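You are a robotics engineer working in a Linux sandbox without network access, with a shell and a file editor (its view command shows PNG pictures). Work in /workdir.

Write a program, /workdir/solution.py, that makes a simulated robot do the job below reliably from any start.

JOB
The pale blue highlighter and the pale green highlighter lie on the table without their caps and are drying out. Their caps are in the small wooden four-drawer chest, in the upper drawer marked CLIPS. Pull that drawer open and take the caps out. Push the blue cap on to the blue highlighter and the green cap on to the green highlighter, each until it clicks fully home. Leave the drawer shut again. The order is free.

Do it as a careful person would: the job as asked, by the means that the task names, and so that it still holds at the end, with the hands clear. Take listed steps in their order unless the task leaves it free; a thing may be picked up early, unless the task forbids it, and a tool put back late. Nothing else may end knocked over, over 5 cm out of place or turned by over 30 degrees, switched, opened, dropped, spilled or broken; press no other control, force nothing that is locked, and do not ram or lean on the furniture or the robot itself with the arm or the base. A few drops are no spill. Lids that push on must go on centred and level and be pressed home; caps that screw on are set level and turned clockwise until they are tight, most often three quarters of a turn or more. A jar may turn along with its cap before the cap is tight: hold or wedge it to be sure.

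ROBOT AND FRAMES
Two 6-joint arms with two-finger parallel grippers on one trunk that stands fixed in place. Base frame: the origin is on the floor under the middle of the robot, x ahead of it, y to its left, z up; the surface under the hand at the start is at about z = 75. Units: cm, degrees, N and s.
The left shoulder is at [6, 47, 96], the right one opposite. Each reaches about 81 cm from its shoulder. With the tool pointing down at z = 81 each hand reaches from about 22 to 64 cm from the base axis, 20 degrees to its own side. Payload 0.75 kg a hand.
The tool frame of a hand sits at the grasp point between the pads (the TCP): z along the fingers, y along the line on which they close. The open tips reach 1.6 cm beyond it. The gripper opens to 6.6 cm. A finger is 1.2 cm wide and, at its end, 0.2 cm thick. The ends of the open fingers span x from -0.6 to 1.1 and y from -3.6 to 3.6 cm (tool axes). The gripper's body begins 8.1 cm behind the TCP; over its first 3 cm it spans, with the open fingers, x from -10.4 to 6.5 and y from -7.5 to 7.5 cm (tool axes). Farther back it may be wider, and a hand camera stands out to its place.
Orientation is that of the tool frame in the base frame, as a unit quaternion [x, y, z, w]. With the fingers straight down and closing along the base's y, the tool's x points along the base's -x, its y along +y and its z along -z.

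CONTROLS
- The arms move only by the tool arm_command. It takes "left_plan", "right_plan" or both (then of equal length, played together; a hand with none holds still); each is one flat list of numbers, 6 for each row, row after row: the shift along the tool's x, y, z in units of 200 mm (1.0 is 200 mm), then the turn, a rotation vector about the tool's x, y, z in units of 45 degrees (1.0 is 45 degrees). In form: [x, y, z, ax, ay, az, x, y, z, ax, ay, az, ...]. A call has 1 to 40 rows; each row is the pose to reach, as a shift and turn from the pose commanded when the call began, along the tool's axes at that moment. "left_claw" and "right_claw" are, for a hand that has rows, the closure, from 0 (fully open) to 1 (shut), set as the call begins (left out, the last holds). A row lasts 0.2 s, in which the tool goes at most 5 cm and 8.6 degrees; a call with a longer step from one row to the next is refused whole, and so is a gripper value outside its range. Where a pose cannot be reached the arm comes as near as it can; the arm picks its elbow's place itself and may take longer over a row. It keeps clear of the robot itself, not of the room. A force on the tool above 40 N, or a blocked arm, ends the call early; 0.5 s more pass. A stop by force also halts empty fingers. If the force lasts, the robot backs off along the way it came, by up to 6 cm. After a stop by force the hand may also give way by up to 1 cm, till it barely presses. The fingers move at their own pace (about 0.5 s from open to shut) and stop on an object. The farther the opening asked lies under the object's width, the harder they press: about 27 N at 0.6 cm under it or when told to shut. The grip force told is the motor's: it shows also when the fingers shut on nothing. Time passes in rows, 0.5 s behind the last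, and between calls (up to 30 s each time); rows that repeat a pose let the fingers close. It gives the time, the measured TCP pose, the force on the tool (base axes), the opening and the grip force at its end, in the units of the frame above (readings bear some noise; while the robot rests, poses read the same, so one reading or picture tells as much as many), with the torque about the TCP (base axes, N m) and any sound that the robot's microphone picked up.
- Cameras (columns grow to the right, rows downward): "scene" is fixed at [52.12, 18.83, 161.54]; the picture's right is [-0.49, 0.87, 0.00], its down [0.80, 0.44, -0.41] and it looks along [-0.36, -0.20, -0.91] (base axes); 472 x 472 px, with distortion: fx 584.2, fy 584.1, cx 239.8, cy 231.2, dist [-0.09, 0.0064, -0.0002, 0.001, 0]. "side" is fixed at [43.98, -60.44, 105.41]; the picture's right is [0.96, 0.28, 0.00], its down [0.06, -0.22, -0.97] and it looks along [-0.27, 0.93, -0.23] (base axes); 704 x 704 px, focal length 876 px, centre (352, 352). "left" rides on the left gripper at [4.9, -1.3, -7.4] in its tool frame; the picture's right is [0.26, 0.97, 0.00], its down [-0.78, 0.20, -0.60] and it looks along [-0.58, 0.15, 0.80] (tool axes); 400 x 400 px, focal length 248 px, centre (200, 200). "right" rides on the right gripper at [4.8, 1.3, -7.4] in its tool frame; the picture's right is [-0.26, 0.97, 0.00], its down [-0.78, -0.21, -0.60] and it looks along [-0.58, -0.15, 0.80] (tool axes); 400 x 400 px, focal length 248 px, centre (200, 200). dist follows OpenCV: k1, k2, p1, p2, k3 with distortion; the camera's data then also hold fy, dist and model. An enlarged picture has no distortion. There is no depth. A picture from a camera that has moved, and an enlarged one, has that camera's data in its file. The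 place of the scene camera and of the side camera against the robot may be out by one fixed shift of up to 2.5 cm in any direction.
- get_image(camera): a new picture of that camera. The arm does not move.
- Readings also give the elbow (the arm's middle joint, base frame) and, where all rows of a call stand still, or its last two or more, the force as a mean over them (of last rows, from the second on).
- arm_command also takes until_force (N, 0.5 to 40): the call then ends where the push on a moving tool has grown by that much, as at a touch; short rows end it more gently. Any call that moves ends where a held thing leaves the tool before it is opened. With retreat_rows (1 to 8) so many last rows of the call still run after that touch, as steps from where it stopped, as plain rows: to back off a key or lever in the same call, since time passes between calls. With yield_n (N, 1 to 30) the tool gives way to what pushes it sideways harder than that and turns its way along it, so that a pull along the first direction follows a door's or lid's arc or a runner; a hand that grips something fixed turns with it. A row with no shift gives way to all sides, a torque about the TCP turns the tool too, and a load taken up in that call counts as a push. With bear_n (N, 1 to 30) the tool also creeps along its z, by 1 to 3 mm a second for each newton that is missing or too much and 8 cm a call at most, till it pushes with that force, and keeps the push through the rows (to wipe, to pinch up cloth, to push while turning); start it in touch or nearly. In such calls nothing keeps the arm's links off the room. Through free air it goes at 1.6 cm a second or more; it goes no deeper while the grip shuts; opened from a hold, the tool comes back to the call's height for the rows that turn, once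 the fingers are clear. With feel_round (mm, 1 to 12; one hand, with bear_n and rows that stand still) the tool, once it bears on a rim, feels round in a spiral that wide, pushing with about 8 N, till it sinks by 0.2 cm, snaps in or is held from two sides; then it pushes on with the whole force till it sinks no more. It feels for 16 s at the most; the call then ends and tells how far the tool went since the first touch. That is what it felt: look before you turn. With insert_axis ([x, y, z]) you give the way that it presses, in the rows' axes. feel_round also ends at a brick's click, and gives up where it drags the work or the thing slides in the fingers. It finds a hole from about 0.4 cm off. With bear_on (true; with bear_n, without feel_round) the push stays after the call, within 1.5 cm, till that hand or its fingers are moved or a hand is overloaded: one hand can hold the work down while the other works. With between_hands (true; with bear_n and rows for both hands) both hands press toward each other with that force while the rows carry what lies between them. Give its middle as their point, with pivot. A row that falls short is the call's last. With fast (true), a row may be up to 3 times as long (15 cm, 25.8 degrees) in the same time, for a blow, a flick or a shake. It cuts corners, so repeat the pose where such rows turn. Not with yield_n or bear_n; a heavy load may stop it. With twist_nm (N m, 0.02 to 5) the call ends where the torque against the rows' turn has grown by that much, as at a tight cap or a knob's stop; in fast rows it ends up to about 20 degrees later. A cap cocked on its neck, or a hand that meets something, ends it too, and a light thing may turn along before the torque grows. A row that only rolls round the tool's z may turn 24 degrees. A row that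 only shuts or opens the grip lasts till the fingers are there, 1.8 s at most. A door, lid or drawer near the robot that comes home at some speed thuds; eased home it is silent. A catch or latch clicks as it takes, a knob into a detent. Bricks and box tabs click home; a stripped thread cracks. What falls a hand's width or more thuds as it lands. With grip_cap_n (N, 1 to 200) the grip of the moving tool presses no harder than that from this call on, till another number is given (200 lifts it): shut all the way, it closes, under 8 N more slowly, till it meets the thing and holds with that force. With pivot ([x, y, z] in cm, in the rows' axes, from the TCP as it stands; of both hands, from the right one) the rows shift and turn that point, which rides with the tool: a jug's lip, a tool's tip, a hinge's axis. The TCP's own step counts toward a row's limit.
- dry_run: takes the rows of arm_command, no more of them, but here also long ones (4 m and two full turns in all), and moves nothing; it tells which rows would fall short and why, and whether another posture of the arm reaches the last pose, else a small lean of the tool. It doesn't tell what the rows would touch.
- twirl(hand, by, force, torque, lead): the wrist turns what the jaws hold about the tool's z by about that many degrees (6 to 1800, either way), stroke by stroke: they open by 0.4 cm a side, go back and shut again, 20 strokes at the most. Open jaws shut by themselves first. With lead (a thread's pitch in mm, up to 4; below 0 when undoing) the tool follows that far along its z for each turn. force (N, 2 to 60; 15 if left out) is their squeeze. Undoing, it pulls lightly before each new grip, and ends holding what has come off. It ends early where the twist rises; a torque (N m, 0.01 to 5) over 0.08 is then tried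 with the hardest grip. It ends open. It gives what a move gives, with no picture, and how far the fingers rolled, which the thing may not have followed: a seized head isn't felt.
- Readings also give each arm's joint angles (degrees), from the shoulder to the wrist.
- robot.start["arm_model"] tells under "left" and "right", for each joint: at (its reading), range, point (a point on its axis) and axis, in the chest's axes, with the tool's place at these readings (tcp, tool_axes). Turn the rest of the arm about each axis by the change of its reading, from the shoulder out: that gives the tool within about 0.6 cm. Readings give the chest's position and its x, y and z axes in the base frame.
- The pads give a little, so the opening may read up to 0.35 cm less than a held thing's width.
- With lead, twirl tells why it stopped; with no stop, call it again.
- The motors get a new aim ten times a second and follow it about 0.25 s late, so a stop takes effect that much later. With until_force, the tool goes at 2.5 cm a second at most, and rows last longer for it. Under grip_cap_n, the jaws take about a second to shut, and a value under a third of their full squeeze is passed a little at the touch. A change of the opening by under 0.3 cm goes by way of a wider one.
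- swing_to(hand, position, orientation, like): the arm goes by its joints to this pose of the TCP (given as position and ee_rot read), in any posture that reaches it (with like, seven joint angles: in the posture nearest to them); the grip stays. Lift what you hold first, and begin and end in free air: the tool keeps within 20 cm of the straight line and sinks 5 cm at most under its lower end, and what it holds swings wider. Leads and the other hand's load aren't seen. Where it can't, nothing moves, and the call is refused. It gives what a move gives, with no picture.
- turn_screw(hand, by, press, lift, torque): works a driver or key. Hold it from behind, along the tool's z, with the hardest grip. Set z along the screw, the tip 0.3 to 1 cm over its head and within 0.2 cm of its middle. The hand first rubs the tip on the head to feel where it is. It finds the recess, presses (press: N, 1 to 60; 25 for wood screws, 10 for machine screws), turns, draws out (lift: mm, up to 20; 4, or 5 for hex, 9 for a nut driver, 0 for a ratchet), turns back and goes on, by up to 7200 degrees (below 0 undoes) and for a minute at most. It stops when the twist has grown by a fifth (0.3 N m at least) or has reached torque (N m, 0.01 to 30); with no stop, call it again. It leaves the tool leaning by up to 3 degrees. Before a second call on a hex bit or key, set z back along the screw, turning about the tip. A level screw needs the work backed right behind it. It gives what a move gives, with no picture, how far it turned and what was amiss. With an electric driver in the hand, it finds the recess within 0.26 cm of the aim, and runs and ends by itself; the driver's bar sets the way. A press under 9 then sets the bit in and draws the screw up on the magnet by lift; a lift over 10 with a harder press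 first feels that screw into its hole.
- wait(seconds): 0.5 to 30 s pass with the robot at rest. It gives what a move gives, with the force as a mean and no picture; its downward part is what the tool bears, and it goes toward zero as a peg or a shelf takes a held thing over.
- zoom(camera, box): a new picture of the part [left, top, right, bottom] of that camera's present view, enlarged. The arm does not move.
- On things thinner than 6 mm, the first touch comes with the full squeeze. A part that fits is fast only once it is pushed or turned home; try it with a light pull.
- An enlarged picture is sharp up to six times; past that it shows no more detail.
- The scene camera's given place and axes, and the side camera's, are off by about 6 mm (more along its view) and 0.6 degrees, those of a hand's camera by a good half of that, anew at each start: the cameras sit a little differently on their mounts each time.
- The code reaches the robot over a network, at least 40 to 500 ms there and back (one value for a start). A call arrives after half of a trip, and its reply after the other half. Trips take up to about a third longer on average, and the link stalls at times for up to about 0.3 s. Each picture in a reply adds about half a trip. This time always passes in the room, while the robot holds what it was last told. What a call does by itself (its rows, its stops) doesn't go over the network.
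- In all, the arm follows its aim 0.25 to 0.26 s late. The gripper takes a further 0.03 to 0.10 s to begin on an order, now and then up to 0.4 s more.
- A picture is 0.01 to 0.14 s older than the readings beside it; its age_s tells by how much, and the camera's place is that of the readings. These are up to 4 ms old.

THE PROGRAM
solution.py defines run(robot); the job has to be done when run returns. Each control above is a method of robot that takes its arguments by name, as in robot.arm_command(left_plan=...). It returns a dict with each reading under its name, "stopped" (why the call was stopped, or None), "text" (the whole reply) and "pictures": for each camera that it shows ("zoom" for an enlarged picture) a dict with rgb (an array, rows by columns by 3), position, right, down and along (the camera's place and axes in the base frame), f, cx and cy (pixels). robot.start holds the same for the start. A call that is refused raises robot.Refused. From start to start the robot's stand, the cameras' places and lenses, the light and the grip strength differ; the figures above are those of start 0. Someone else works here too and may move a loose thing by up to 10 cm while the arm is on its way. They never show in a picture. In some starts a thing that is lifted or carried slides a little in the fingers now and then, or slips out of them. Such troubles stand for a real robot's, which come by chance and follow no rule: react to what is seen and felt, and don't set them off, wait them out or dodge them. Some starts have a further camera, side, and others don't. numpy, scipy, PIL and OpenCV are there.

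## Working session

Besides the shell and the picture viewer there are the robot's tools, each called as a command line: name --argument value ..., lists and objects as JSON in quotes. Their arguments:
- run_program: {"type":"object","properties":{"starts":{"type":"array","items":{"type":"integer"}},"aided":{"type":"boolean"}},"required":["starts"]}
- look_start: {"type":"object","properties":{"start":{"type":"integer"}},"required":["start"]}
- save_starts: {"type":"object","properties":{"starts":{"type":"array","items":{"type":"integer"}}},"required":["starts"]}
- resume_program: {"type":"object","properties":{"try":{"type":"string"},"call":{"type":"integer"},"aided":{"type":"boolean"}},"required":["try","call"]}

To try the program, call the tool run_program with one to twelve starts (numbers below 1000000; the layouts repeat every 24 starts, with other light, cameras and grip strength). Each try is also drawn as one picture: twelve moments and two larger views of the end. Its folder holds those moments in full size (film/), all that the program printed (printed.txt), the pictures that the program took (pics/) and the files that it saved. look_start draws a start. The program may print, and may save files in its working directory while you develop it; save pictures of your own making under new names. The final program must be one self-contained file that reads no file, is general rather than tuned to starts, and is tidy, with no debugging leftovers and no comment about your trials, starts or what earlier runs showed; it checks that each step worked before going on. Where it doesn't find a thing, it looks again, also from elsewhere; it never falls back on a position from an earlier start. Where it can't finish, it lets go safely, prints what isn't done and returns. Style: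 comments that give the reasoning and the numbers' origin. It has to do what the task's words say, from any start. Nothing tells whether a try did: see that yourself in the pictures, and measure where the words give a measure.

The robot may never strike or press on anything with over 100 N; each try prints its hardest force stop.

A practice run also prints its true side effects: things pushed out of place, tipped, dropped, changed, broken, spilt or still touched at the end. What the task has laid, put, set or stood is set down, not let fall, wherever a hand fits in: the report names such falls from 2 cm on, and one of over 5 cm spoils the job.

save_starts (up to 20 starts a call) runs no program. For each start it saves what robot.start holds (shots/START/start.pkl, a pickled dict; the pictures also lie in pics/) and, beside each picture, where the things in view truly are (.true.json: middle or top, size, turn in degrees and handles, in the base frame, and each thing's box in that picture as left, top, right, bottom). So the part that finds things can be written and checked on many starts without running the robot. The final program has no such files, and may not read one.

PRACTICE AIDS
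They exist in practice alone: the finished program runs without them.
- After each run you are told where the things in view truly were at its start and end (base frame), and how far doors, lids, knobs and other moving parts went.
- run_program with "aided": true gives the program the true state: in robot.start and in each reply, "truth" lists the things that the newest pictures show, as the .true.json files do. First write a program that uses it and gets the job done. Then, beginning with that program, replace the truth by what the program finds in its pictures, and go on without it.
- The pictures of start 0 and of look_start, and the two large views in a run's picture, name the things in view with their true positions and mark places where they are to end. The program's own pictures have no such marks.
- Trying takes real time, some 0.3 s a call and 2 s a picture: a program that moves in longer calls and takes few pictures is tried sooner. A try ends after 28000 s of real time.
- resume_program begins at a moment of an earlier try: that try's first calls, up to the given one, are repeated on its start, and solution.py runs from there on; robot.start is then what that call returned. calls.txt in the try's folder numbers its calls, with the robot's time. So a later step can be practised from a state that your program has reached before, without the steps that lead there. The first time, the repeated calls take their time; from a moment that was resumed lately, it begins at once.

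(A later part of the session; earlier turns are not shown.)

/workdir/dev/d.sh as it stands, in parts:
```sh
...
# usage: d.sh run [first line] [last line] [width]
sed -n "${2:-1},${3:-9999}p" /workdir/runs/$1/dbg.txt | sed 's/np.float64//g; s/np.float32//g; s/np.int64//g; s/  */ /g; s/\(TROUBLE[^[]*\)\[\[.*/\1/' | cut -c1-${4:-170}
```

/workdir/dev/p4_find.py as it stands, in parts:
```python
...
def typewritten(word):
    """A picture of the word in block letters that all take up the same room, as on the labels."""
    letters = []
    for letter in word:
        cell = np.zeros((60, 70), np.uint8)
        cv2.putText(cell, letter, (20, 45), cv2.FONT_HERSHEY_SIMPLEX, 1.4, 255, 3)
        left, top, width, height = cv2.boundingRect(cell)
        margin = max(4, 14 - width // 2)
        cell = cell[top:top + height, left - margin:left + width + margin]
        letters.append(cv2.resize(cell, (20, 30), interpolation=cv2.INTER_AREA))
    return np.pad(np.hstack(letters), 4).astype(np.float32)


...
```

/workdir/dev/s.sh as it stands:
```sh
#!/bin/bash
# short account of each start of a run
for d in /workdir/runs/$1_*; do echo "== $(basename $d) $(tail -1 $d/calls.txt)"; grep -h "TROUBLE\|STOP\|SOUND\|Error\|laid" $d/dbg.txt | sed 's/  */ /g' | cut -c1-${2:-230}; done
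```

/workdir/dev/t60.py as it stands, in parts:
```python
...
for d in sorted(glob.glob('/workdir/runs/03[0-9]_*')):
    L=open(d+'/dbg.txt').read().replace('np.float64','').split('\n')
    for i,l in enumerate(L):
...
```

```bash
cd /workdir && dev/s.sh 038 170 | awk '/start210/,/start211/' ; dev/s.sh 038 170 | awk '/start214/,/start216/'; wc -l runs/038_start21[045]/dbg.txt
```

```text
== 038_start210 483 844.0 s get_image
[84 t=135] STOP stopped in row 8 (right hand): the held thing left the tool; the commanded pose is now the measured one
[84 t=135] TROUBLE it slipped out of the right hand [[30.4, -12.7, 75.7, 161.0, 90], [43.0, -14.3, 75.6, -90.0, 90], [35.2, 6.4, 92.1, -89.0, 15], [35.0, 1.6, 85.0, -90.0
[121 t=198] TROUBLE (practice drop) greet
[122 t=204] SOUND heard thud
[124 t=208] TROUBLE it slipped out of the left hand [[28.7, -20.7, 87.6, 179.0, 52], [43.0, -14.3, 75.6, -90.0, 90], [35.0, 1.6, 85.0, -90.0, 0], [28.0, -1.7, 75.6, -87.0
[208 t=367] TROUBLE it is no longer where it was seen [[26.8, -20.5, 75.7, 161.0, 90], [43.0, -14.3, 75.6, -90.0, 90], [27.8, -1.6, 79.0, 178.0, 90]]
[224 t=391] STOP stopped in row 3 (right hand): the force on the tool passed its limit at 40 N (the readings are from after the stop); the commanded pose is now the measu
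[225 t=393] TROUBLE something is in the fingers' way [[26.8, -20.5, 75.7, 161.0, 90], [43.0, -14.3, 75.6, -90.0, 90], [27.8, -1.4, 78.6, 144.0, 89]]
[244 t=428] TROUBLE it is no longer where it was seen [[26.8, -20.5, 75.7, 161.0, 90], [43.0, -14.3, 75.6, -90.0, 90], [27.7, -1.2, 78.2, 129.0, 89]]
[263 t=466] TROUBLE it is no longer where it was seen [[26.8, -20.5, 75.7, 161.0, 90], [43.0, -14.3, 75.6, -90.0, 90], [27.7, -0.9, 77.8, 121.0, 88]]
[279 t=498] TROUBLE it is no longer where it was seen [[26.8, -20.5, 75.7, 161.0, 90], [43.0, -14.3, 75.6, -90.0, 90], [27.6, -0.7, 77.4, 116.0, 88]]
[298 t=532] STOP stopped in row 3 (right hand): the force on the tool passed its limit at 40 N (the readings are from after the stop); the commanded pose is now the measu
[299 t=534] TROUBLE something is in the fingers' way [[26.8, -20.5, 75.7, 161.0, 90], [43.0, -14.3, 75.6, -90.0, 90], [27.6, -0.5, 77.0, 112.0, 87]]
[318 t=567] TROUBLE it is no longer where it was seen [[26.8, -20.5, 75.7, 161.0, 90], [43.0, -14.3, 75.6, -90.0, 90], [27.6, -0.3, 76.6, 110.0, 87]]
[331 t=593] TROUBLE it is no longer where it was seen [[26.8, -20.5, 75.7, 161.0, 90], [43.0, -14.3, 75.6, -90.0, 90], [27.5, 0.0, 76.2, 108.0, 86]]
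[440 t=771] SOUND heard snap
[463 t=805] laid [0.87 0.45 0.3 ] 0.6820146096058117
== 038_start211 314 552.2 s get_image
== 038_start214 703 1639.2 s arm_command
[119 t=210] TROUBLE lost [0.86 0. 0.74 0.7 ]
[120 t=221] TROUBLE the cameras have lost sight of pen or cap [[37.4, -15.3, 88.0, -34.0, 54], [48.0, -9.3, 75.6, -90.0, 90], [39.6, -1.5, 98.1, -33.0, 51], [39.7, 6.9, 8
[181 t=317] SOUND heard snap
[205 t=359] laid [ 0.96 -0.8 0.17] 1.6540541097177677
[244 t=427] TROUBLE (practice drop) on lift 5
[248 t=435] TROUBLE it slipped out of the left hand [[38.6, -10.6, 75.6, -3.0, 90], [47.8, -9.4, 78.7, 14.0, 90], [41.5, 7.4, 83.9, -88.0, 90], [38.8, -5.3, 75.6, 179.0, 
[525 t=969] TROUBLE lost [0.82 0.62 0.39 0.71]
[526 t=990] TROUBLE the cameras have lost sight of pen or cap [[38.6, -10.6, 75.6, -3.0, 90], [40.5, -13.9, 89.4, -39.0, 64], [40.7, 4.9, 92.5, 161.0, 57], [38.8, -5.3, 7
[538 t=1029] TROUBLE lost [0.83 0.71 0.37 0.75]
[539 t=1050] TROUBLE the cameras have lost sight of pen or cap [[38.6, -10.6, 75.6, -3.0, 90], [40.5, -16.9, 87.1, -28.0, 76], [42.1, 3.0, 87.5, 161.0, 61], [38.8, -5.3, 
[551 t=1089] TROUBLE lost [0.84 0.44 0.34 0.8 ]
[552 t=1112] TROUBLE the cameras have lost sight of pen or cap [[38.6, -10.6, 75.6, -3.0, 90], [40.9, -10.9, 85.6, -37.0, 65], [41.9, 6.4, 87.3, 155.0, 52], [38.8, -5.3, 
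[564 t=1151] TROUBLE lost [0.79 0.63 0.36 0.77]
[565 t=1175] TROUBLE the cameras have lost sight of pen or cap [[38.6, -10.6, 75.6, -3.0, 90], [40.3, -14.1, 87.0, -27.0, 76], [41.7, 5.5, 86.8, 161.0, 68], [38.8, -5.3, 
[606 t=1292] TROUBLE the cap does not click home [[38.6, -10.6, 75.6, -3.0, 90], [37.4, -10.3, 87.1, -47.0, 65], [41.0, 5.8, 88.9, 110.0, 32], [38.8, -5.3, 75.6, 179.0, 9
[624 t=1361] TROUBLE lost [0.77 0.7 0.37 0.82]
[625 t=1372] TROUBLE the cameras have lost sight of pen or cap [[38.6, -10.6, 75.6, -3.0, 90], [40.4, -14.1, 86.2, -27.0, 75], [44.0, 4.8, 87.8, 160.0, 68], [38.8, -5.3, 
[646 t=1456] TROUBLE a pose is out of the left arm's reach [[38.6, -10.6, 75.6, -3.0, 90], [40.3, -14.2, 85.3, -35.0, 67], [43.6, 5.1, 94.2, 148.0, 44], [38.8, -5.3, 75.6
[658 t=1494] TROUBLE lost [0.81 0.52 0.38 0.79]
[659 t=1519] TROUBLE the cameras have lost sight of pen or cap [[38.6, -10.6, 75.6, -3.0, 90], [40.8, -13.7, 86.9, -36.0, 66], [42.1, 4.4, 88.5, 158.0, 51], [38.8, -5.3, 
[671 t=1557] TROUBLE lost [0.86 0.5 0.32 0.85]
[672 t=1578] TROUBLE the cameras have lost sight of pen or cap [[38.6, -10.6, 75.6, -3.0, 90], [39.9, -16.9, 86.4, -46.0, 66], [43.3, 1.9, 85.8, 142.0, 58], [38.8, -5.3, 
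== 038_start215 591 1160.0 s get_image
[82 t=121] TROUBLE (practice drop) on lift 5
[86 t=128] TROUBLE it slipped out of the left hand [[33.0, -14.4, 79.0, -25.0, 90], [43.0, -14.4, 75.6, -90.0, 90], [34.5, 5.9, 83.9, -90.0, 90], [35.2, 1.2, 85.0, -89.0,
[255 t=430] TROUBLE the blue cap was not found [[32.9, -14.4, 75.6, -92.0, 90], [43.0, -14.4, 75.6, -90.0, 90], [35.1, 1.0, 85.0, -89.0, 0]]
[336 t=573] TROUBLE the blue cap was not found [[32.9, -14.4, 75.6, -92.0, 90], [43.0, -14.4, 75.6, -90.0, 90], [34.8, 1.0, 85.0, -89.0, 0]]
[406 t=686] TROUBLE the hands cannot be brought together [[32.9, -14.4, 78.1, 106.0, 90], [43.0, -14.4, 75.6, -90.0, 90], [27.9, 25.6, 78.9, 175.0, 91]]
[408 t=718] TROUBLE the hands cannot be brought together [[33.2, -14.1, 78.7, -151.0, 90], [43.0, -14.4, 75.6, -90.0, 90], [28.0, 25.6, 79.0, 175.0, 91]]
[410 t=743] TROUBLE the hands cannot be brought together [[33.1, -14.3, 78.4, 76.0, 90], [43.0, -14.4, 75.6, -90.0, 90], [27.9, 25.7, 78.8, 175.0, 90]]
[412 t=768] TROUBLE the hands cannot be brought together [[33.0, -14.4, 78.2, 51.0, 90], [43.0, -14.4, 75.6, -90.0, 90], [27.9, 25.7, 78.8, 175.0, 90]]
[414 t=793] TROUBLE the hands cannot be brought together [[32.9, -14.5, 78.0, 38.0, 91], [43.0, -14.4, 75.6, -90.0, 90], [27.8, 25.8, 78.6, 175.0, 90]]
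[416 t=818] TROUBLE the hands cannot be brought together [[32.8, -14.7, 77.7, 28.0, 91], [43.0, -14.4, 75.6, -90.0, 90], [27.8, 25.9, 78.6, 175.0, 90]]
[418 t=845] TROUBLE the hands cannot be brought together [[32.7, -14.9, 77.5, 38.0, 91], [43.0, -14.4, 75.6, -90.0, 90], [27.7, 26.0, 78.5, 175.0, 90]]
[427 t=882] STOP stopped in row 2 (left hand): the force on the tool passed its limit at 40 N (the readings are from after the stop); the commanded pose is now the measur
[544 t=1078] SOUND heard snap
[571 t=1123] laid [ 0.9 -0.32 0.51] 1.4647379617593852
== 038_start216 329 478.2 s get_image
  290 runs/038_start210/dbg.txt
  373 runs/038_start214/dbg.txt
  309 runs/038_start215/dbg.txt
  972 total
```

```bash
cd /workdir && grep -n "TROUBLE\|INJ" runs/038_start215/dbg.txt | cut -c1-260 | head -30; cat dev/inj.py; cat dev/mk.sh
```

```text
44:[82 t=121] TROUBLE (practice drop) on lift 5
45:[86 t=128] TROUBLE it slipped out of the left hand [[33.0, -14.4, 79.0, -25.0, 90], [43.0, -14.4, 75.6, -90.0, 90], [34.5, 5.9, 83.9, -90.0, 90], [35.2, 1.2, 85.0, -89.0, 0]]
136:[255 t=430] TROUBLE the blue cap was not found [[32.9, -14.4, 75.6, -92.0, 90], [43.0, -14.4, 75.6, -90.0, 90], [35.1, 1.0, 85.0, -89.0, 0]]
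178:[336 t=573] TROUBLE the blue cap was not found [[32.9, -14.4, 75.6, -92.0, 90], [43.0, -14.4, 75.6, -90.0, 90], [34.8, 1.0, 85.0, -89.0, 0]]
220:[406 t=686] TROUBLE the hands cannot be brought together [[32.9, -14.4, 78.1, 106.0, 90], [43.0, -14.4, 75.6, -90.0, 90], [27.9, 25.6, 78.9, 175.0, 91]]
221:[408 t=718] TROUBLE the hands cannot be brought together [[33.2, -14.1, 78.7, -151.0, 90], [43.0, -14.4, 75.6, -90.0, 90], [28.0, 25.6, 79.0, 175.0, 91]]
222:[410 t=743] TROUBLE the hands cannot be brought together [[33.1, -14.3, 78.4, 76.0, 90], [43.0, -14.4, 75.6, -90.0, 90], [27.9, 25.7, 78.8, 175.0, 90]]
223:[412 t=768] TROUBLE the hands cannot be brought together [[33.0, -14.4, 78.2, 51.0, 90], [43.0, -14.4, 75.6, -90.0, 90], [27.9, 25.7, 78.8, 175.0, 90]]
224:[414 t=793] TROUBLE the hands cannot be brought together [[32.9, -14.5, 78.0, 38.0, 91], [43.0, -14.4, 75.6, -90.0, 90], [27.8, 25.8, 78.6, 175.0, 90]]
225:[416 t=818] TROUBLE the hands cannot be brought together [[32.8, -14.7, 77.7, 28.0, 91], [43.0, -14.4, 75.6, -90.0, 90], [27.8, 25.9, 78.6, 175.0, 90]]
226:[418 t=845] TROUBLE the hands cannot be brought together [[32.7, -14.9, 77.5, 38.0, 91], [43.0, -14.4, 75.6, -90.0, 90], [27.7, 26.0, 78.5, 175.0, 90]]

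# ======== practice only: lets the cap or the pen go at chosen moments, to exercise the recovery
def _inject(name, arm_side, when=1):
    old = getattr(Job, name); count = [0]
    def new(self, *a, **k):
        count[0] += 1
        arm = getattr(self, arm_side)
        if count[0] == when and arm in self.held:
            dbg("TROUBLE (practice drop)", name); arm.grip(3.0); arm.grip(0); arm.grip(0); self.check_hands()
        return old(self, *a, **k)
    setattr(Job, name, new)

def _resume(runname, call, colour, capped=()):
    """for resume_program: takes over the knowledge that the earlier try had at that call"""
    def do(self):
        S = pickle.load(open(f'/workdir/runs/{runname}/state.pkl', 'rb')); t = S[min(k for k in S if k >= call)]
        for a, m in zip(self.team, t['mounts']): a.mount = m
        self.held = {a: ([PEN, CAP, CAPPED][t['held'][a.side][0]], t['held'][a.side][1]) for a in self.team if a.side in t['held']}
        self.chest, self.out = t['chest'], t['out']; self.views = [(self.left.tool, self.chest)]
        self.capped = set(capped); self.colour = colour
        for a in self.team:
            a.note(NOW[0]); a.relax()
            if a in self.held:
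                self.ready.add(a); self.origins[a] = moved(self.holding(a), -Z * 3)
                if self.held[a][0] is PEN: self.homes[colour] = self.origins[a] @ pose(Z * (NOSE - CAP_LENGTH))
        ok = self.persist(4, self.do_pen)
        return [] if ok else ['failed']
    Job.do = do
    old = Spy.__init__
    def init(s, r):
        old(s, r); NOW[:] = [r.start]; s.start = pickle.load(open(f'/workdir/runs/{runname}/log.pkl', 'rb'))[0]
    Spy.__init__ = init
NOW = []

def _drop_on_lift(when, height):
    old = Job.take_hold; count = [0]
    def new(self, arm, thing, opening, way):
        old(self, arm, thing, opening, way)
        if arm is self.left and thing.shape is CAP:
            count[0] += 1
            if count[0] == when:
                self.origins[arm] = self.holding(arm)
                arm.move(moved(arm.tool, way * height), 1.0)
                dbg("TROUBLE (practice drop) on lift", height); arm.grip(2.2); arm.grip(0); arm.grip(0)
                arm.move(moved(arm.tool, way * max(7 - height, 0.1)), 1.0); self.check_hands()
    Job.take_hold = new

def _pick_case(tag, cases):
    for k in range(99):
        try: os.close(os.open(f'/tmp/case_{tag}_{k}', os.O_CREAT | os.O_EXCL)); break
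        except FileExistsError: pass
    open('case.txt', 'w').write(cases[k % len(cases)]); exec(cases[k % len(cases)])

def _cases(tag, cases):
    old = Spy.__init__
    def init(s, r): old(s, r); _pick_case(tag, cases)
    Spy.__init__ = init
#!/bin/bash
cd /workdir/dev; cat p0_geom.py p1_fit.py p2_shapes.py p3_arm.py p4_find.py p5_plan.py p6_task.py hooks.py inj.py > ../solution.py; for l in "$@"; do echo "$l" >> ../solution.py; done; python3 -m py_compile ../solution.py && wc -l ../solution.py
```

```bash
cd /workdir && grep -n "" runs/038_start210/dbg.txt | sed -n '60,135p' | sed 's/np.float64//g; s/np.float32//g; s/np.int64//g; s/  */ /g' | cut -c1-250
```

```text
60:[102 t=158] track [ 30.62 -12.11 75.1 ] 0.94 154 0.09
61:[102 t=158] miss [ 0.18 0.57 -2.34] 2.5 [0.01 0.01 0.1 ]
62:[105 t=162] track [ 30.56 -12.17 75.05] 0.94 155 0.09
63:[105 t=162] miss [ 0.02 0.05 -0.48] 0 [ 0.02 0.05 -0.48]
64:[108 t=164] track [ 30.57 -12.19 75.08] 0.93 152 0.09
65:[108 t=164] miss [-0.03 -0.02 -0.48] 0 [-0.03 -0.02 -0.48]
66:[111 t=167] track [ 30.61 -12.17 75.06] 0.93 151 0.09
67:[111 t=167] miss [-0.09 -0.05 -0.49] 0 [-0.09 -0.05 -0.49]
68:[112 t=170] shut 1.26
69:[115 t=172] held right [ 0.07 -0.04 -0.7 81.85 0.13 30.57] [0.5 0.51 0.56 0.59 0.49] [330]
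70:[115 t=172] meet [ -9.65 -30.48 14.03] [0. 0.82 0.57]
71:[115 t=172] travel right 1.4 [(1.7)]
72:[116 t=186] travel left 1.8 [(2.1), (2.1)]
73:[120 t=198] held left [-0.06 0.01 0.05 0.26 -0.42 0.63] [0.89 0.86] [150]
74:[121 t=198] held right [-0.15 -0.16 -0.29 -0.45 2.02 0.12] [0.39 0.65] [252]
75:[121 t=198] TROUBLE (practice drop) greet
76:[122 t=204] SOUND heard thud
77:[124 t=208] TROUBLE it slipped out of the left hand [[28.7, -20.7, 87.6, 179.0, 52], [43.0, -14.3, 75.6, -90.0, 90], [35.0, 1.6, 85.0, -90.0, 0], [28.0, -1.7, 75.6, -87.0, 90]]
78:[126 t=209] travel left 3.0 [(3.7)]
79:[127 t=216] travel right 3.0 [(3.6)]
80:[130 t=220] travel right 2.5 [(2.8)]
81:[133 t=226] held right [-0.1 -0.03 0.3 -0.71 2.85 -0.06] [0.78 0.73] [238]
82:[139 t=236] put 3.0 [ 0.08 0.18 -0.29 0.48 0. -0.29]
83:[142 t=241] travel right 2.6 [(2.9)]
84:[145 t=244] table right 4 False [ 32.64 -12.1 75.34] [0.26 0.97 0.01] 0.88 43 0.03
85:[145 t=244] table right 1 True [28.92 -1.1 75.57] [-0.08 1. -0. ] 1.0 21 0.08
86:[146 t=244] examine [-0.05 -0.03 -0.43] [-0.08 1. -0. ] -31 [0.82 0.75 0.72 0.68 0.79 0.63 0.69 0.71]
87:[146 t=244] travel right 2.6 [(2.9)]
88:[147 t=253] travel left 3.0 [(5.2)]
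89:[150 t=259] chest [39.9 11.85 75.99 1.76 -1.94 -2.83] 10.79 0.83
90:[153 t=264] chest [39.83 11.92 75.96 1.95 -2.16 -2.79] 10.77 1.0
91:[156 t=267] chest [39.69 11.85 75.84 1.87 -1.96 -2.82] 10.77 1.0
92:[159 t=270] chest [39.63 11.82 75.81 1.93 -2.08 -2.93] 10.76 0.97
93:[162 t=281] slid [10.76 -0.5 -0.07 -0.19 0.58 0.31] 1.43
94:[167 t=287] chest [39.67 12.15 75.53 2.18 -1.7 -1.43] 0.02 0.98
95:[167 t=287] travel right 0.9 [(1.2)]
96:[170 t=292] table right 4 False [ 32.7 -11.78 75.44] [0.26 0.97 0. ] 0.98 44 0.01
97:[170 t=292] table right 1 True [28.97 -1.15 75.57] [ 0.06 -1. -0.01] 1.0 22 0.02
98:[171 t=292] examine [-0.11 -0.03 -0.43] [-0.08 1. 0. ] -36 [0.8 0.55 0.73 0.71 0.83 0.72 0.79 0.73]
99:[171 t=292] grip left [ 0.07 -0.85 0.52] [ 0.04 -0.51 -0.86] 3.4 0.72
100:[171 t=292] travel right 0.7 [(1.0)]
101:[172 t=300] travel left 2.7 [(0.8), (2.5), (3.0)]
102:[177 t=309] realign [(array([-1.35, -0.03, -0.37]), (1.0), (36), (0.05)), (array([-1.34, -0.01, -0.31]), (1.0), (36), (0.05)), (array([-1.34, 0. , -0.26]), (1.0), (37), (0.05)), (array([-1.3 , 0.1 , 0.06]), (1.0), (37), (0.05)), (array([-6.02, -0
103:[178 t=309] track [27.65 -1.11 75.44] 0.76 251 0.11
104:[181 t=314] track [27.51 -1.4 75.22] 0.89 238 0.11
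105:[181 t=314] miss [-0.13 -1.88 -4.98] 5 [-0.26 -0.19 -0.28]
106:[184 t=317] track [27.45 -1.59 75.15] 0.81 304 0.11
107:[184 t=317] miss [-0. -0.92 -2.2 ] 2.5 [-0.07 -0.08 0.15]
108:[187 t=321] track [27.45 -1.66 75.31] 0.77 287 0.12
109:[187 t=321] miss [-0.1 0.29 -0.09] 0 [-0.1 0.29 -0.09]
110:[190 t=324] track [27.46 -1.65 75.28] 0.82 299 0.11
111:[190 t=324] miss [ 0.03 0.01 -0.08] 0 [ 0.03 0.01 -0.08]
112:[191 t=326] shut 1.37
113:[194 t=329] held left [-0.03 0.11 0.01 -0.58 -0.14 2.22] [0.82 0.8 0.5 0.49 0.5 0.67 0.54 0.46 0.46] [203]
114:[194 t=329] travel right 3.0 [(11.5)]
115:[197 t=342] table right 4 False [ 44.13 -13.81 76.03] [-0.03 1. -0. ] 1.0 47 -0.2
116:[197 t=342] table right 1 True [27.22 -0.83 75.57] [ 0.11 -0.99 -0.01] 0.82 22 0.09
117:[197 t=342] travel right 3.0 [(7.7)]
118:[200 t=350] table right 4 False [ 32.56 -11.98 75.43] [0.26 0.97 0. ] 0.95 44 0.03
119:[200 t=350] table right 1 True [38.05 -0.43 76.78] [ 0. -0. 1.] 0.71 14 -0.06
120:[200 t=350] grip right [0.23 0.84 0.5 ] [ 0.13 0.48 -0.87] 3.4 0.72
121:[200 t=350] travel right 3.0 [(4.1)]
122:[203 t=358] realign [(array([-0.54, 0.34, -1.8 ]), (0.93), (71), (-0.03)), (array([-0.54, 0.34, -1.8 ]), (0.94), (71), (-0.03)), (array([-0.54, 0.35, -1.83]), (0.93), (71), (-0.03)), (array([-0.53, 0.68, -2.64]), (0.91), (68), (-0.03)), (array([-
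123:[204 t=358] track [ 31.92 -11.45 72.2 ] 0.81 129 0.03
124:[207 t=364] track [ 32.95 -11.94 73.31] 0.18 128 -0.03
125:[208 t=367] TROUBLE it is no longer where it was seen [[26.8, -20.5, 75.7, 161.0, 90], [43.0, -14.3, 75.6, -90.0, 90], [27.8, -1.6, 79.0, 178.0, 90]]
126:[210 t=369] travel right 3.0 [(3.8)]
127:[213 t=372] table right 4 False [ 44.11 -13.78 76.1 ] [-0.03 1. -0. ] 1.0 49 -0.17
128:[213 t=372] table right 4 False [ 28.26 -20.22 75.56] [ 0.32 0.95 -0.01] 0.82 38 0.03
129:[213 t=372] table right 1 True [27.05 -0.67 75.6 ] [ 0.14 -0.99 -0.01] 0.83 23 0.09
130:[213 t=372] grip right [0.35 0.87 0.34] [-0.05 0.38 -0.93] 3.4 0.47
131:[213 t=372] travel right 3.0 [(5.7)]
132:[216 t=380] realign [(array([-1.34, 0.85, -2.82]), (0.91), (74), (-0.01)), (array([-1.35, 0.86, -2.89]), (0.9), (73), (-0.01)), (array([-1.54, 0.17, -2.72]), (0.88), (72), (-0.01)), (array([-1.38, 0.87, -2.99]), (0.9), (73), (-0.01)), (array([-2.
133:[217 t=380] track [ 26.47 -19.32 70.65] 0.83 126 0.07
134:[220 t=386] track [ 26.29 -20.2 72.8 ] 0.81 162 0.08
135:[220 t=386] miss [ 0.23 0.23 -2.99] 5 [-0.2 -0.81 1.88]
```

```bash
cd /workdir && ls runs/038_start210/dbg | sed -n '15,70p' | tr '\n' ' '; cat dev/p5_plan.py
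```

```text
015_chest.jpg 016_chest.jpg 017_chest.jpg 018_chest.jpg 019_chest.jpg 020_chest.jpg 021_chest.jpg 022_chest.jpg 023_chest.jpg 024_chest.jpg 025_chest.jpg 026_chest.jpg 027_chest.jpg 028_chest.jpg 029_pen.jpg 030_pen.jpg 031_track.jpg 032_track.jpg 033_track.jpg 034_track.jpg 035_held.jpg 036_chest.jpg 037_chest.jpg 038_cap.jpg 039_cap.jpg 040_examine.jpg 041_track.jpg 042_track.jpg 043_track.jpg 044_track.jpg 045_held.jpg 046_pen.jpg 047_pen.jpg 048_track.jpg 049_track.jpg 050_track.jpg 051_track.jpg 052_track.jpg 053_track.jpg 054_track.jpg 055_held.jpg 056_held.jpg 057_held.jpg 058_held.jpg 059_pen.jpg 060_pen.jpg 061_examine.jpg 062_chest.jpg 063_chest.jpg 064_chest.jpg 065_chest.jpg 066_chest.jpg 067_chest.jpg 068_chest.jpg 069_chest.jpg 070_chest.jpg 

# ---------------------------------------------------------------- room for the hands

BODY = box((-10.4, 6.5), (-7.5, 7.5), (-11.1, -8.1))  # the gripper's body, as the robot's data give it
CAMERA = box((3, 7), (-3, 3), (-9.4, -5.6))
WRIST = box((-4.5, 4.5), (-4.5, 4.5), (-26, -11))
FINGERS = box((-2.2, 2.2), (-3.5, 3.5), (-8.1, -2.5)), box((-1, 1.5), (-2, 2), (-2.5, 1.6))  # holding a pen or cap
STAND = pose(), box((-50, 17.5), (-100, 100), (0, 85))  # the plate that bears the arms, and 1.5 cm for their error


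def spread_over(shape, count=5):
    return box(*np.linspace(np.vstack(shape).min(0), np.vstack(shape).max(0), count).T)


def hand_points(opening):
    """Points all over a hand, in the tool frame; close together on the fingers, which go into tight places."""
    points = [spread_over([BODY], 6), spread_over([CAMERA], 3), spread_over([WRIST], 4)]
    for part in fingers(opening):
        for solid in part:
            levels = solid.reshape(-1, 4, 3)
            rings = np.concatenate([np.linspace(a, b, 8) for a, b in zip(levels, levels[1:])])
            points += [rings.reshape(-1, 3), (rings[:, 1] + rings[:, 3]) / 2]
    return np.vstack(points)


def room(tools, points, obstacles):
    """The least distance of points that ride with any of these poses from obstacles, given as (frame, box)."""
    points, least = np.vstack([carry(tool, points) for tool in tools]), np.inf
    for frame, solid in obstacles:
        local = carry(inverse(frame), points)
        beyond = np.maximum(solid.min(0) - local, local - solid.max(0))
        least = min(least, (np.linalg.norm(np.maximum(beyond, 0), axis=1) + np.minimum(beyond.max(1), 0)).min())
    return least


def hand_boxes(tool):
    return [(tool, part) for part in (BODY, CAMERA, WRIST, *FINGERS)]


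def furniture(chest, column, out):
    """The chest and its drawer, as obstacles."""
    lower_knobs, knob = box((-2, 0), (-7, 7), (2.5, 4)), box((-2, 0), (-0.75, 0.75), (9.7, 11.3))
    on_top = box((2, 15), (-12.5, 12.5), (0, 17.5)), box((4.3, 15), (-12.5, 12.5), (0, 21))  # for what stands there
    walls = [box((0, 12), (5.1 * side, 5.5 * side), (7.8, 13.5)) for side in (-1, 1)]
    underside = box((0, 12), (-5.5, 5.5), (7.4, 7.6))  # not the floor itself, which the soft arm may brush
    drawer = chest @ pose((-out, column, 0))
    return ([(chest, part) for part in (CHEST, lower_knobs, *on_top)]
            + [(drawer, part) for part in (FRONT, knob, underside, *walls)])


def table(height):
    return pose(), box((-100, 200), (-200, 200), (0, height))


def tips_at(point, axes):
    return pose(point - axes @ TIP, axes)


def vantage(arm, target, distance, axes):
    """The pose from which the camera sees the target at that distance, just over the gap between the fingers."""
    camera = arm.mount[:3, 3]
    return pose(target - axes @ (camera + distance * unit(TIP + X - camera)), axes)


def grips(thing, for_joining, side):
    """Ways to take a thing, each as the hand's pose, the width between the pads, and how good it is in itself, which
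    is reckoned in cm of room that it is worth."""
    frame = thing.frame
    if upright(frame):
        for spin, lean, roll in box(range(0, 360, 90), (20, 15, 25), (0, -6, 6, -10, 10, -14, 14, -18, 18)):
            axes = frame[:3, :3] @ turn(X * 180 * (frame[2, 2] > 0)) @ turn(Z * spin)
            # Held a little off its middle, a cap close to a wall leaves the fingers more room. So does a roll, but
            # then the pads swing the cap's foot over the floor as they shut.
            tool = tips_at(thing.middle + 0.15 * axes[:, 0], axes @ turn(X * roll) @ turn(-Y * lean))
            worth = 0.2 * tool[1, 0] - 0.2 * (spin % 180 > 0) - 0.02 * abs(roll) - 0.004 * abs(lean - 20)
            yield tool, THIN if spin % 180 else WIDE, worth
        return
    # For the joining, the end that is to meet the other hand goes to the camera's side of the fingers, where it can
    # be seen, and the hand leans away from it, so that the two cameras stay apart.
    short, rolls = thing.shape is CAP, (0, -10, 10, -20, 20)
    if not for_joining:
        spots = middle_of(thing.shape)[2] + np.array([0] if short else [0, -3.2, 3])
        spins, leans, rolls = (0, 180) + (90, 270) * short, (0, 15, -15, 30, -30), rolls + (-30, 30)
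    elif side == "left":
        spots, spins, leans = (2.4,), (180,), (31,)
    else:
        spots, spins, leans = (0.7 if short else -1.6,), (0,), (30, 20)
    for (spin, lean, roll), spot in product(box(spins, leans, rolls), spots):
        axes = turn(Z * (heading(frame[:3, 2]) + spin)) @ turn(X * roll) @ turn(-Y * lean) @ turn(X * 180)
        worth = -0.01 * abs(roll) - 0.004 * abs(lean - leans[0]) - 0.3 * (spin % 180 > 0) - 0.05 * abs(spot - spots[0])
        yield tips_at(carry(frame, Z * spot) - Z * 0.3, axes), CAP_LENGTH if spin % 180 == 90 else WIDE, worth


def way_up(tool):
    """The way on which a hand comes and leaves: leaning as it does itself, and so clear of a wall beyond its tips."""
    across = unit(tool[:3, 0] * (1, 1, 0))
    return unit(Z - 0.7 * (tool[:3, 2] @ across) * across)


def squared(frame):
    """A thing's frame in the tool's, once the shut pads have centred it and turned its flats parallel to them."""
    normals = np.array([frame[:3, :3] @ turn(Z * facet)[:, 0] for facet in FACETS] + [frame[:3, 2]])
    across = normals[np.abs(normals[:, 1]).argmax()]
    across = across * np.sign(across[1])
    middle = carry(frame, Z * carry(inverse(frame), TIP)[2])
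    return pose(middle * (1, 0, 1), turn(unit(np.cross(across, Y) + 1e-9) * angle(across, Y))) @ pose(-middle) @ frame


def yaw_between(frame, goal):
    """The turn about the vertical that makes a lying thing point as the goal does."""
    return Z * (heading(goal[:3, 2]) - heading(frame[:3, 2]))
```

```bash
cd /workdir && ls runs/038_start210/dbg | sed -n '71,110p' | tr '\n' ' '; cat dev/p4_find.py
```

```text
071_chest.jpg 072_chest.jpg 073_chest.jpg 074_chest.jpg 075_chest.jpg 076_chest.jpg 077_chest.jpg 078_chest.jpg 079_chest.jpg 080_chest.jpg 081_chest.jpg 082_chest.jpg 083_chest.jpg 084_pen.jpg 085_pen.jpg 086_examine.jpg 087_track.jpg 088_track.jpg 089_track.jpg 090_track.jpg 091_track.jpg 092_held.jpg 093_pen.jpg 094_pen.jpg 095_pen.jpg 096_pen.jpg 097_track.jpg 098_track.jpg 099_pen.jpg 100_pen.jpg 101_pen.jpg 102_track.jpg 103_track.jpg 104_track.jpg 105_pen.jpg 106_pen.jpg 107_pen.jpg 108_pen.jpg 109_track.jpg 110_track.jpg 

# ---------------------------------------------------------------- finding the chest

def spot_chest(picture):
    """The chest's frame, roughly, where the picture best matches a wooden front with four paper labels; or None."""
    wood = [(0, y, z) for y in (-11.5, -10, -2, 0, 2, 10, 11.5) for z in np.arange(1, 14.1, 1.45)]
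    wood += [(0, side * COLUMN + y, LABEL_Z - row + z) for side in (-1, 1) for row in (0, ROW)
             for y in (-2, 2) for z in (-4.5, -1.7, 1.5)]
    labels = [label.mean(0) + (0, y, 0) for label in LABELS for y in np.linspace(-2, 2, 7)]
    beside = [(0, y, z) for y in (-13.7, 13.7) for z in range(0, 13, 2)] + [(-1, y, -0.7) for y in range(-12, 13, 2)]
    points = np.vstack([wood, labels, beside])
    pattern = np.repeat([1.0, 0.3, 0.0], [len(wood), len(labels), len(beside)])  # how wood-coloured each is
    image = woodness(cv2.GaussianBlur(picture.rgb, (0, 0), 2.5))
    hidden = picture.mask(picture.hidden, 4)
    ahead = box(np.arange(6, 40, 1.0), np.arange(-22, 22, 0.8), TABLE + np.arange(-4, 4.1))  # what the view takes in
    places = picture.frame[:3, 3] * (1, 1, 0) + ahead
    best, found = 0.62, None
    for yaw in (-20, -10, 0, 10, 20):
        pixels = picture.project(places[:, None] + points @ turn(Z * yaw).T)
        column, row = np.clip(pixels, 0, picture.size - 1).astype(int).transpose(2, 0, 1)
        score = correlation(image[row, column], pattern, picture.inside(pixels) & ~hidden[row, column])
        if score.max() > best:
            best, found = score.max(), pose(places[score.argmax()], turn(Z * yaw))
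    return found


def correlation(values, pattern, seen):
    """Of each row of values with the pattern, over the part seen, and marked down where that part is small."""
    count = seen.sum(-1, keepdims=True) + 1e-6
    a, b = ((v - (v * seen).sum(-1, keepdims=True) / count) * seen for v in (values, pattern))
    return (a * b).sum(-1) / np.sqrt((a * a).sum(-1) * (b * b).sum(-1) + 1e-6) * seen.mean(-1) ** 0.4


def paper(rgb):
    """Paper against wood, with the lettering (strokes of under 9 px) filled in."""
    return cv2.morphologyEx(blueness(rgb), cv2.MORPH_CLOSE, np.ones((9, 9), np.uint8))


def chest_sights(picture, chest, column, out):
    """Sights of the labels and outlines that move with the drawer, and of those that stay with the chest."""
    drawer = chest @ pose((-out, column, 0))
    hidden = [carry(chest, box((0, 17), (-14, 14), (15, 20)))]  # the top has no outline against the table
    if carry(inverse(drawer), picture.frame[:3, 3])[0] < -4:
        moving, fixed = [Sight(picture, [LABEL + Z * LABEL_Z], paper, 0.03)], []
    else:  # from above, the label is seen edgewise, but the drawer's rims and the front edge of the top show well
        between = picture.without([carry(chest, TOP), carry(drawer, FRONT)])
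        moving = [Sight(between, RIMS, brightness, 0.01)] if out > 1 else []
        fixed = [Sight(picture.without([carry(chest, TOP * (1.1, 1.1, 1) + X)]), [TOP], brightness, 0.01)]
    if out > 1:
        hidden.append(carry(drawer, box((0, out), (-6.3, 6.3), (7.2, 15))))
        moving.append(Sight(picture.without([carry(chest, CHEST)]), [FRONT, TRAY], woodness, 0.015))
    rest = picture.without(hidden)
    labels = [label for label in LABELS if not np.allclose(label.mean(0)[1:], (column, LABEL_Z))]
    fixed += [Sight(rest, [label], paper, 0.03) for label in labels]
    return moving, fixed + [Sight(rest, [CHEST], woodness, 0.012)]


def fit_chest(picture, chest, column, out, play):
    """The fit of the chest, with its frame last and with how far the upper drawer in that column stands out (.out).

    The chest is believed to be there, give or take 0.9 cm, and the drawer to be out by so much, give or take play.
    """
    knob = pose((0, 0, KNOB_Z))
    for slack in (0.9, 0.4):  # twice, since what hides what depends on the place
        moving, fixed = chest_sights(picture, chest, column, out)
        start, believed = chest @ pose((-out, column, KNOB_Z)), out

        def place(x):
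            drawer = nudged(start, x) @ inverse(knob)
            return [drawer] * len(moving) + [drawer @ pose((believed + x[6], -column, 0))] * len(fixed)

        fit = Fit(moving + fixed, place, [2, 2, 2, 5, 5, 5, play], narrowing(picture, start[:3, 3], slack))
        chest, out = fit.frames[-1], out + fit.x[6]
    # The drawer is what the hand goes for, so a good fit of all the rest must not make up for a bad one of it.
    share, seen = fit.share[:len(moving)], fit.seen[:len(moving)]
    fit.out, fit.overall = out, min(fit.overall, share @ seen / max(seen.sum(), 1))
    show(fit, "chest")
    return fit


def chest_fits(picture, chest, column, out, play):
    """Fits from the belief; then from places within 6 cm of it, since from another posture the arm reads the chest's
    place differently; then, if the drawer may have moved, from all along its travel."""
    yield fit_chest(picture, chest, column, out, play)
    moving, fixed = chest_sights(picture, chest, column, out)
    drawer = chest @ pose((-out, column, 0))
    shifts, axes = grid((6, 6, 3), (0.3, 0.3, 0.75)), toward(picture, carry(drawer, Z * KNOB_Z))
    scores = sum(weight * sight.scores(frame, shifts @ axes.T, 0.3)
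                 for sights, frame, weight in ((moving, drawer, 4), (fixed, chest, 1)) for sight in sights)
    for shift in rivals(shifts, scores, 5):
        yield fit_chest(picture, moved(chest, axes @ shift), column, out, play)
    for other in np.arange(0, TRAVEL + 0.1) if play > 0.3 else ():
        yield fit_chest(picture, chest, column, other, play)


def typewritten(word):
    """A picture of the word in block letters that all take up the same room, as on the labels."""
    letters = []
    for letter in word:
        cell = np.zeros((60, 70), np.uint8)
        cv2.putText(cell, letter, (20, 45), cv2.FONT_HERSHEY_SIMPLEX, 1.4, 255, 3)
        left, top, width, height = cv2.boundingRect(cell)
        margin = max(4, 14 - width // 2)
        cell = cell[top:top + height, left - margin:left + width + margin]
        letters.append(cv2.resize(cell, (20, 30), interpolation=cv2.INTER_AREA))
    return np.pad(np.hstack(letters), 4).astype(np.float32)


def word_likeness(picture, label, word):
    """How well the ink on a label (given by the frame at its middle) correlates with the word, at its best size."""
    ys, zs = np.meshgrid(np.linspace(2.2, -2.2, 132), np.linspace(0.56, -0.56, 34))  # 30 px to the cm
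    sheet = picture.resample(brightness(picture.rgb), carry(label, np.stack([0 * ys, ys, zs], -1)))
    ink = cv2.GaussianBlur(cv2.morphologyEx(sheet, cv2.MORPH_BLACKHAT, np.ones((9, 9), np.uint8)), (0, 0), 1.5)
    written = typewritten(word)
    patterns = (cv2.GaussianBlur(cv2.resize(written, size, interpolation=cv2.INTER_AREA), (0, 0), 1.5)
                for size in product(range(70, 120, 2), range(20, 34, 2)))
    return max(cv2.matchTemplate(ink, pattern, cv2.TM_CCOEFF_NORMED).max() for pattern in patterns)


# ---------------------------------------------------------------- finding pens and caps

class Thing:
    """A pen or a cap at some place."""

    def __init__(self, shape, frame, tint=np.nan):
        self.shape, self.frame, self.tint = shape, frame, tint
        self.middle, self.bounds = carry(frame, middle_of(shape)), (frame, np.vstack(shape))
        self.corners = carry(*self.bounds)
        self.high = self.middle[2] > TABLE + DRAWER_FLOOR / 2  # in the drawer, not on the table


class Seen(Thing):
    """A thing as one picture shows it."""

    def __init__(self, sight, guess, spread, slack):
        picture, shape = sight.picture, sight.solids
        middle = pose(middle_of(shape))
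        self.fit = Fit([sight], lambda x: [nudged(guess @ middle, x) @ inverse(middle)], spread,
                       narrowing(picture, carry(guess, middle[:3, 3]), slack))
        super().__init__(shape, self.fit.frames[0])
        self.share, self.seen = self.fit.share[0], self.fit.seen[0]
        rim = picture.project(carry(self.frame, outline(picture, shape, self.frame)[0]))
        self.whole = self.seen > 0.88 * len(rim) and picture.inside(rim, 5).all()  # else its ends cannot be told apart
        body = picture.rgb[picture.mask([carry(self.frame, shape[0])], -1) & ~sight.blocked]
        body = body[body.max(-1) < 250]  # overexposed parts have lost their hue
        self.tint = np.log(body[:, 2].sum() / body[:, 1].sum()) if len(body) > 8 else np.nan  # blue over green


def middle_of(shape):
    return (np.vstack(shape).min(0) + np.vstack(shape).max(0)) / 2


def upright(frame):
    return abs(frame[2, 2]) > 0.7


def end_for_end(shape):
    return pose(middle_of(shape), turn(X * 180)) @ pose(-middle_of(shape))


def swung(thing, yaws):
    """The thing's frame turned about the vertical through its middle."""
    return [pose(thing.middle, turn(Z * yaw)) @ pose(-thing.middle) @ thing.frame for yaw in yaws]


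LYING = [turn(Z * yaw) @ turn(Y * 90) for yaw in range(0, 360, 6)]
STANDING = [turn(Z * yaw) for yaw in range(0, 180, 30)]


def inner_points(shape):
    """Points just inside a pen or cap, from its middle. Those in the nib count thrice: they tell the ends apart."""
    corners = shape[0][:8] * (0.8, 0.8, 0)
    levels = np.linspace(np.vstack(shape)[:, 2].min() + 0.2, shape[0][:, 2].max() - 0.2, 8)
    body = [corners[k % 2::2] + Z * z for k, z in enumerate(levels)]
    return np.vstack(body + [solid.mean(0) for solid in shape[2:] for _ in range(3)]) - middle_of(shape)


def search(picture, mask, ground, give, kinds, measure):
    """The things that fill the mask and rest on the ground: a frame with z up, which may be off by give. Kinds are
    given as (shape, ways to rest)."""
    hidden = picture.mask(picture.hidden, 3)
    mask, things = mask & ~hidden, []
    view = inverse(ground) @ picture.frame
    camera = view[:3, 3]
    for _ in range(8):  # the best fit takes its patch out of the mask, and the next is sought in the rest
        pixels = np.argwhere(mask)[:, ::-1]
        pixels = pixels[::max(len(pixels) // 1200, 2)] + 0.5
        rays = np.c_[(pixels - picture.centre) / picture.f, np.ones(len(pixels))] @ view[:3, :3].T
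        rays = rays[rays[:, 2] < -0.6 * np.linalg.norm(rays, axis=1)]  # a flatter view tells too little
        if len(rays) < 10:
            break
        filled = np.where(hidden, 0.5, cv2.GaussianBlur(mask.astype(np.float32), (0, 0), 1.0))
        tried = []
        for shape, ways in kinds:
            inner, height = inner_points(shape), -(np.vstack(shape) - middle_of(shape)).dot(ways[0][2]).min()
            places = camera + rays * ((height - camera[2]) / rays[:, 2:])
            placed = (carry(ground, places[:, None] + inner @ axes.T) for axes in ways)
            scores = np.array([sample(filled, picture.project(points), 0).mean(-1) for points in placed])
            # An upright cap fills its patch however it is turned, and a pen nearly so with its ends swapped.
            best = scores.max(1).argmax()
            for way in range(len(ways)) if ways is STANDING else (best, best - len(ways) // 2):
                if scores[way].max() > 0.7:
                    guess = ground @ pose(places[scores[way].argmax()], ways[way]) @ pose(-middle_of(shape))
                    spread = [0.7, 0.7, give, 2, 2, 20] if ways is STANDING else [give, 1, 1, 10, 7 * give, 3]
                    tried.append(Seen(Sight(picture, shape, measure, 0.02), guess, spread, 0.6))
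        if not tried:
            break
        best = max(tried, key=lambda thing: thing.seen * (thing.share - 0.4))
        if best.share > 0.35 and best.whole:
            things.append(best)
        mask = mask & ~picture.mask([carry(best.frame, solid) for solid in best.shape], 4)
    return things


def standing_out(image, width):
    """By how much each pixel tops its surroundings, for patches up to so many px wide."""
    disc = cv2.getStructuringElement(cv2.MORPH_ELLIPSE, (int(width) | 1,) * 2)
    return cv2.morphologyEx(image, cv2.MORPH_TOPHAT, disc)


def on_table(picture):
    """Pens and caps on the table: pale things much brighter than the table on both sides of them."""
    rgb = cv2.GaussianBlur(picture.rgb, (0, 0), 1.0)
    scale = picture.f / (picture.frame[2, 3] - TABLE)
    mask = (standing_out(brightness(rgb), 3.8 * scale) > 0.4) & (coolness(rgb) > -0.15)  # half as bright again, not red
    kinds = (PEN, LYING), (CAPPED, LYING), (CAP, LYING), (CAP, STANDING)
    return [thing for thing in search(picture, mask, pose(Z * TABLE), 0.7, kinds, brightness) if thing.share > 0.7]


def in_drawer(picture, drawer):
    """Caps in the open drawer: what is less wood-coloured than its surroundings, seen through the open top."""
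    floor = drawer @ pose(Z * DRAWER_FLOOR)
    scale, kinds = picture.scale(floor[:3, 3]), ((CAP, STANDING), (CAP, LYING))
    image = standing_out(coolness(cv2.GaussianBlur(picture.rgb, (0, 0), 1.2)), 2.8 * scale)
    image *= picture.mask([carry(drawer, box((0.7, TRAVEL), (-5.1, 5.1), (13.5,)))])
    # In the sun a cap tints the wall beside it, and in the shade the wood tints the cap; so no one level suits all.
    caps = [cap for level in (0.28, 0.2, 0.12) for cap in search(picture, image > level, floor, 0.08, kinds, coolness)
            if abs(carry(inverse(floor), cap.middle)[1]) < 5]
    # Of a lying cap, one end is in its own shade and has no outline.
    caps = [cap for cap in caps if cap.share > 0.7 or not upright(cap.frame)]
    caps.sort(key=lambda cap: -cap.share)
    pixels = [picture.project(cap.middle) for cap in caps]
    return [cap for k, cap in enumerate(caps)
            if all(np.linalg.norm(pixels[k] - better) > 1.3 * scale for better in pixels[:k])]
```

```bash
cd /workdir && cat dev/p2_shapes.py; grep -n "" runs/038_start210/dbg.txt | sed -n '46,60p;135,150p' | sed 's/np.float64//g; s/np.float32//g; s/np.int64//g; s/  */ /g' | cut -c1-250
```

```text
# ---------------------------------------------------------------- shapes (measured in enlarged pictures)

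TABLE = 75.0  # as the robot's data give it


def box(xs, ys, zs):
    return np.array([(x, y, z) for x in xs for y in ys for z in zs], float)


def cube(half):
    return box(*[(-half, half)] * 3)


def stacked(*sections):
    """A convex solid through cross-sections, each given as (z, corners in x and y)."""
    return np.array([(x, y, z) for z, corners in sections for x, y in corners])


def circle(diameter):
    around = np.radians(np.arange(0, 360, 15))
    return diameter / 2 * np.c_[np.cos(around), np.sin(around)]


def octagon(*corners):
    return [(i * x, j * y) for x, y in corners for i in (-1, 1) for j in (-1, 1)]


# Pen and cap share one frame once the cap is home: its origin is at the pen's shoulder and the cap's mouth, z runs
# from the pen's tail to the cap's closed end, x across the thin way and y across the wide way.
THIN, WIDE, BARREL, NOSE, CAP_LENGTH = 1.2, 1.5, 9.05, 2.13, 3.6
OCTAGON, CAP_END = octagon((THIN / 2, 0.34), (0.26, WIDE / 2)), octagon((0.42, 0.55), (0.18, WIDE / 2))
FACETS = (0, 40, 90, -40)  # the ways in which the octagon's pairs of flats face
PEN = [stacked((-BARREL, OCTAGON), (-0.04, OCTAGON)),
       box((-THIN / 2, THIN / 2), (-WIDE / 2, WIDE / 2), (-0.04, 0)),
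       stacked((0, circle(0.84)), (1.15, circle(0.84)), (1.58, circle(0.52))),
       box((-0.12, 0.12), (-0.2, 0.2), (1.58, NOSE))]
CAP = [stacked((0, OCTAGON), (2.75, OCTAGON), (CAP_LENGTH, CAP_END))]
CAPPED = [stacked((-BARREL, OCTAGON), (2.75, OCTAGON), (CAP_LENGTH, CAP_END))]

# The chest's frame has its origin at the foot of the front's middle, x into the chest, y to the left and z up.
CHEST = box((0, 15), (-12.5, 12.5), (0, 15))
COLUMN, ROW = 6.1, 7.2  # the drawers lie this far to either side of the middle, and this far above each other
LABEL_Z, KNOB_Z = 12.88, 10.5  # of the upper drawers: the label's middle and that of the knob's head
LABEL = box((-0.08,), (-2.5, 2.5), (-0.75, 0.75))
LABELS = [LABEL + (0, y, z) for y in (-COLUMN, COLUMN) for z in (LABEL_Z, LABEL_Z - ROW)]
TRAVEL, DRAWER_FLOOR = 11.0, 8.2
FRONT, TRAY = box((0, 0.65), (-5.7, 5.7), (7.85, 14.3)), box((0.65, 12), (-5.5, 5.5), (7.85, 13.5))
RIMS, TOP = [box((0.65, 12), (5.1 * side, 5.5 * side), (13.5,)) for side in (-1, 1)], CHEST[1::2]  # lit from above

TIP = np.array([0.42, 0.0, 1.61])  # the middle of the fingers' ends in the tool frame


def fingers(opening):
    """In the tool frame: the fingers' ends, which have straight edges, and hulls round their roots."""
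    def solid(side, *levels):  # each level: the way back from the tip, the way back that sets its width, thickness
        return np.array([(x, side * (opening / 2 + y), TIP[2] - back) for back, spread, thick in levels
                         for x in (-0.07 - 0.35 * spread, 0.91 + 0.2 * spread) for y in (0.1 * back, thick)])
    return ([solid(side, (0, 0, 0.15), (4, 4, 1.98)) for side in (-1, 1)],
            [solid(side, (3.7, 3.7, 1.85), (5, 5.5, 2.4), (6.2, 6.6, 2.6), (9, 6, 2.7)) for side in (-1, 1)])

46:[83 t=129] travel right 2.9 [(3.2)]
47:[84 t=135] STOP stopped in row 8 (right hand): the held thing left the tool; the commanded pose is now the measured one
48:[84 t=135] TROUBLE it slipped out of the right hand [[30.4, -12.7, 75.7, 161.0, 90], [43.0, -14.3, 75.6, -90.0, 90], [35.2, 6.4, 92.1, -89.0, 15], [35.0, 1.6, 85.0, -90.0, 0]]
49:[86 t=136] travel right 3.0 [(3.8)]
50:[89 t=140] table right 4 False [ 44.12 -13.75 76. ] [-0.03 1. -0. ] 0.98 48 -0.17
51:[89 t=140] table right 4 False [ 31.65 -12.4 75.48] [0.29 0.96 0. ] 0.98 45 0.06
52:[89 t=140] grip right [0.28 0.9 0.34] [ 0.1 0.33 -0.94] 3.4 0.8
53:[89 t=140] travel right 3.0 [(5.3)]
54:[92 t=146] realign [(array([-0.81, 0.24, 0.26]), (0.96), (85), (0.02)), (array([-0.81, 0.24, 0.25]), (0.96), (85), (0.02)), (array([-0.81, 0.24, 0.25]), (0.96), (85), (0.02)), (array([-1.1 , -0.27, -0.87]), (0.87), (79), (0.02)), (array([-0.84, 0.
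55:[93 t=146] track [ 30.84 -11.84 74.76] 0.95 134 0.08
56:[96 t=152] track [ 30.7 -12.09 75.02] 0.95 135 0.08
57:[96 t=152] miss [ 0.09 0.62 -4.69] 5 [-0.25 -0.49 0.18]
58:[99 t=156] track [ 30.61 -12.11 75.08] 0.93 159 0.09
59:[99 t=156] miss [ 0.23 0.84 -2.31] 2.5 [0.05 0.28 0.12]
60:[102 t=158] track [ 30.62 -12.11 75.1 ] 0.94 154 0.09
135:[220 t=386] miss [ 0.23 0.23 -2.99] 5 [-0.2 -0.81 1.88]
136:[223 t=389] track [ 26.28 -19.95 72.7 ] 0.82 158 0.09
137:[223 t=389] miss [ 0.22 1.35 -3.51] 2.5 [ 0.01 0.82 -1.07]
138:[224 t=391] STOP stopped in row 3 (right hand): the force on the tool passed its limit at 40 N (the readings are from after the stop); the commanded pose is now the measured one
139:[225 t=393] TROUBLE something is in the fingers' way [[26.8, -20.5, 75.7, 161.0, 90], [43.0, -14.3, 75.6, -90.0, 90], [27.8, -1.4, 78.6, 144.0, 89]]
140:[227 t=395] travel right 3.0 [(4.3)]
141:[230 t=399] table right 4 False [ 44.11 -13.84 75.93] [-0.03 1. -0. ] 0.98 48 -0.19
142:[230 t=399] table right 1 True [27.12 -0.46 75.48] [-0.16 0.99 -0. ] 0.83 23 0.09
143:[230 t=399] travel right 3.0 [(7.7)]
144:[233 t=406] table right 4 False [ 28.24 -19.83 75.52] [ 0.31 0.95 -0.02] 0.95 38 0.03
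145:[233 t=406] table right 1 True [37.8 -0.08 76.86] [-0. 0. 1.] 0.8 15 -0.06
146:[233 t=406] grip right [0.35 0.88 0.34] [-0.05 0.38 -0.93] 3.4 0.5
147:[233 t=406] travel right 3.0 [(5.6)]
148:[236 t=416] realign [(array([-1.29, 0.31, -2.68]), (0.9), (72), (-0.0)), (array([-1.25, 0.24, -2.43]), (0.93), (72), (-0.0)), (array([-1.29, 0.3 , -2.67]), (0.9), (72), (-0.0)), (array([-2.02, -1.76, -3.09]), (0.74), (66), (-0.0)), (array([-1.39,
149:[237 t=416] track [ 26.43 -19.64 70.62] 0.84 122 0.07
150:[240 t=422] track [ 26.27 -20.09 72.75] 0.82 163 0.09
```

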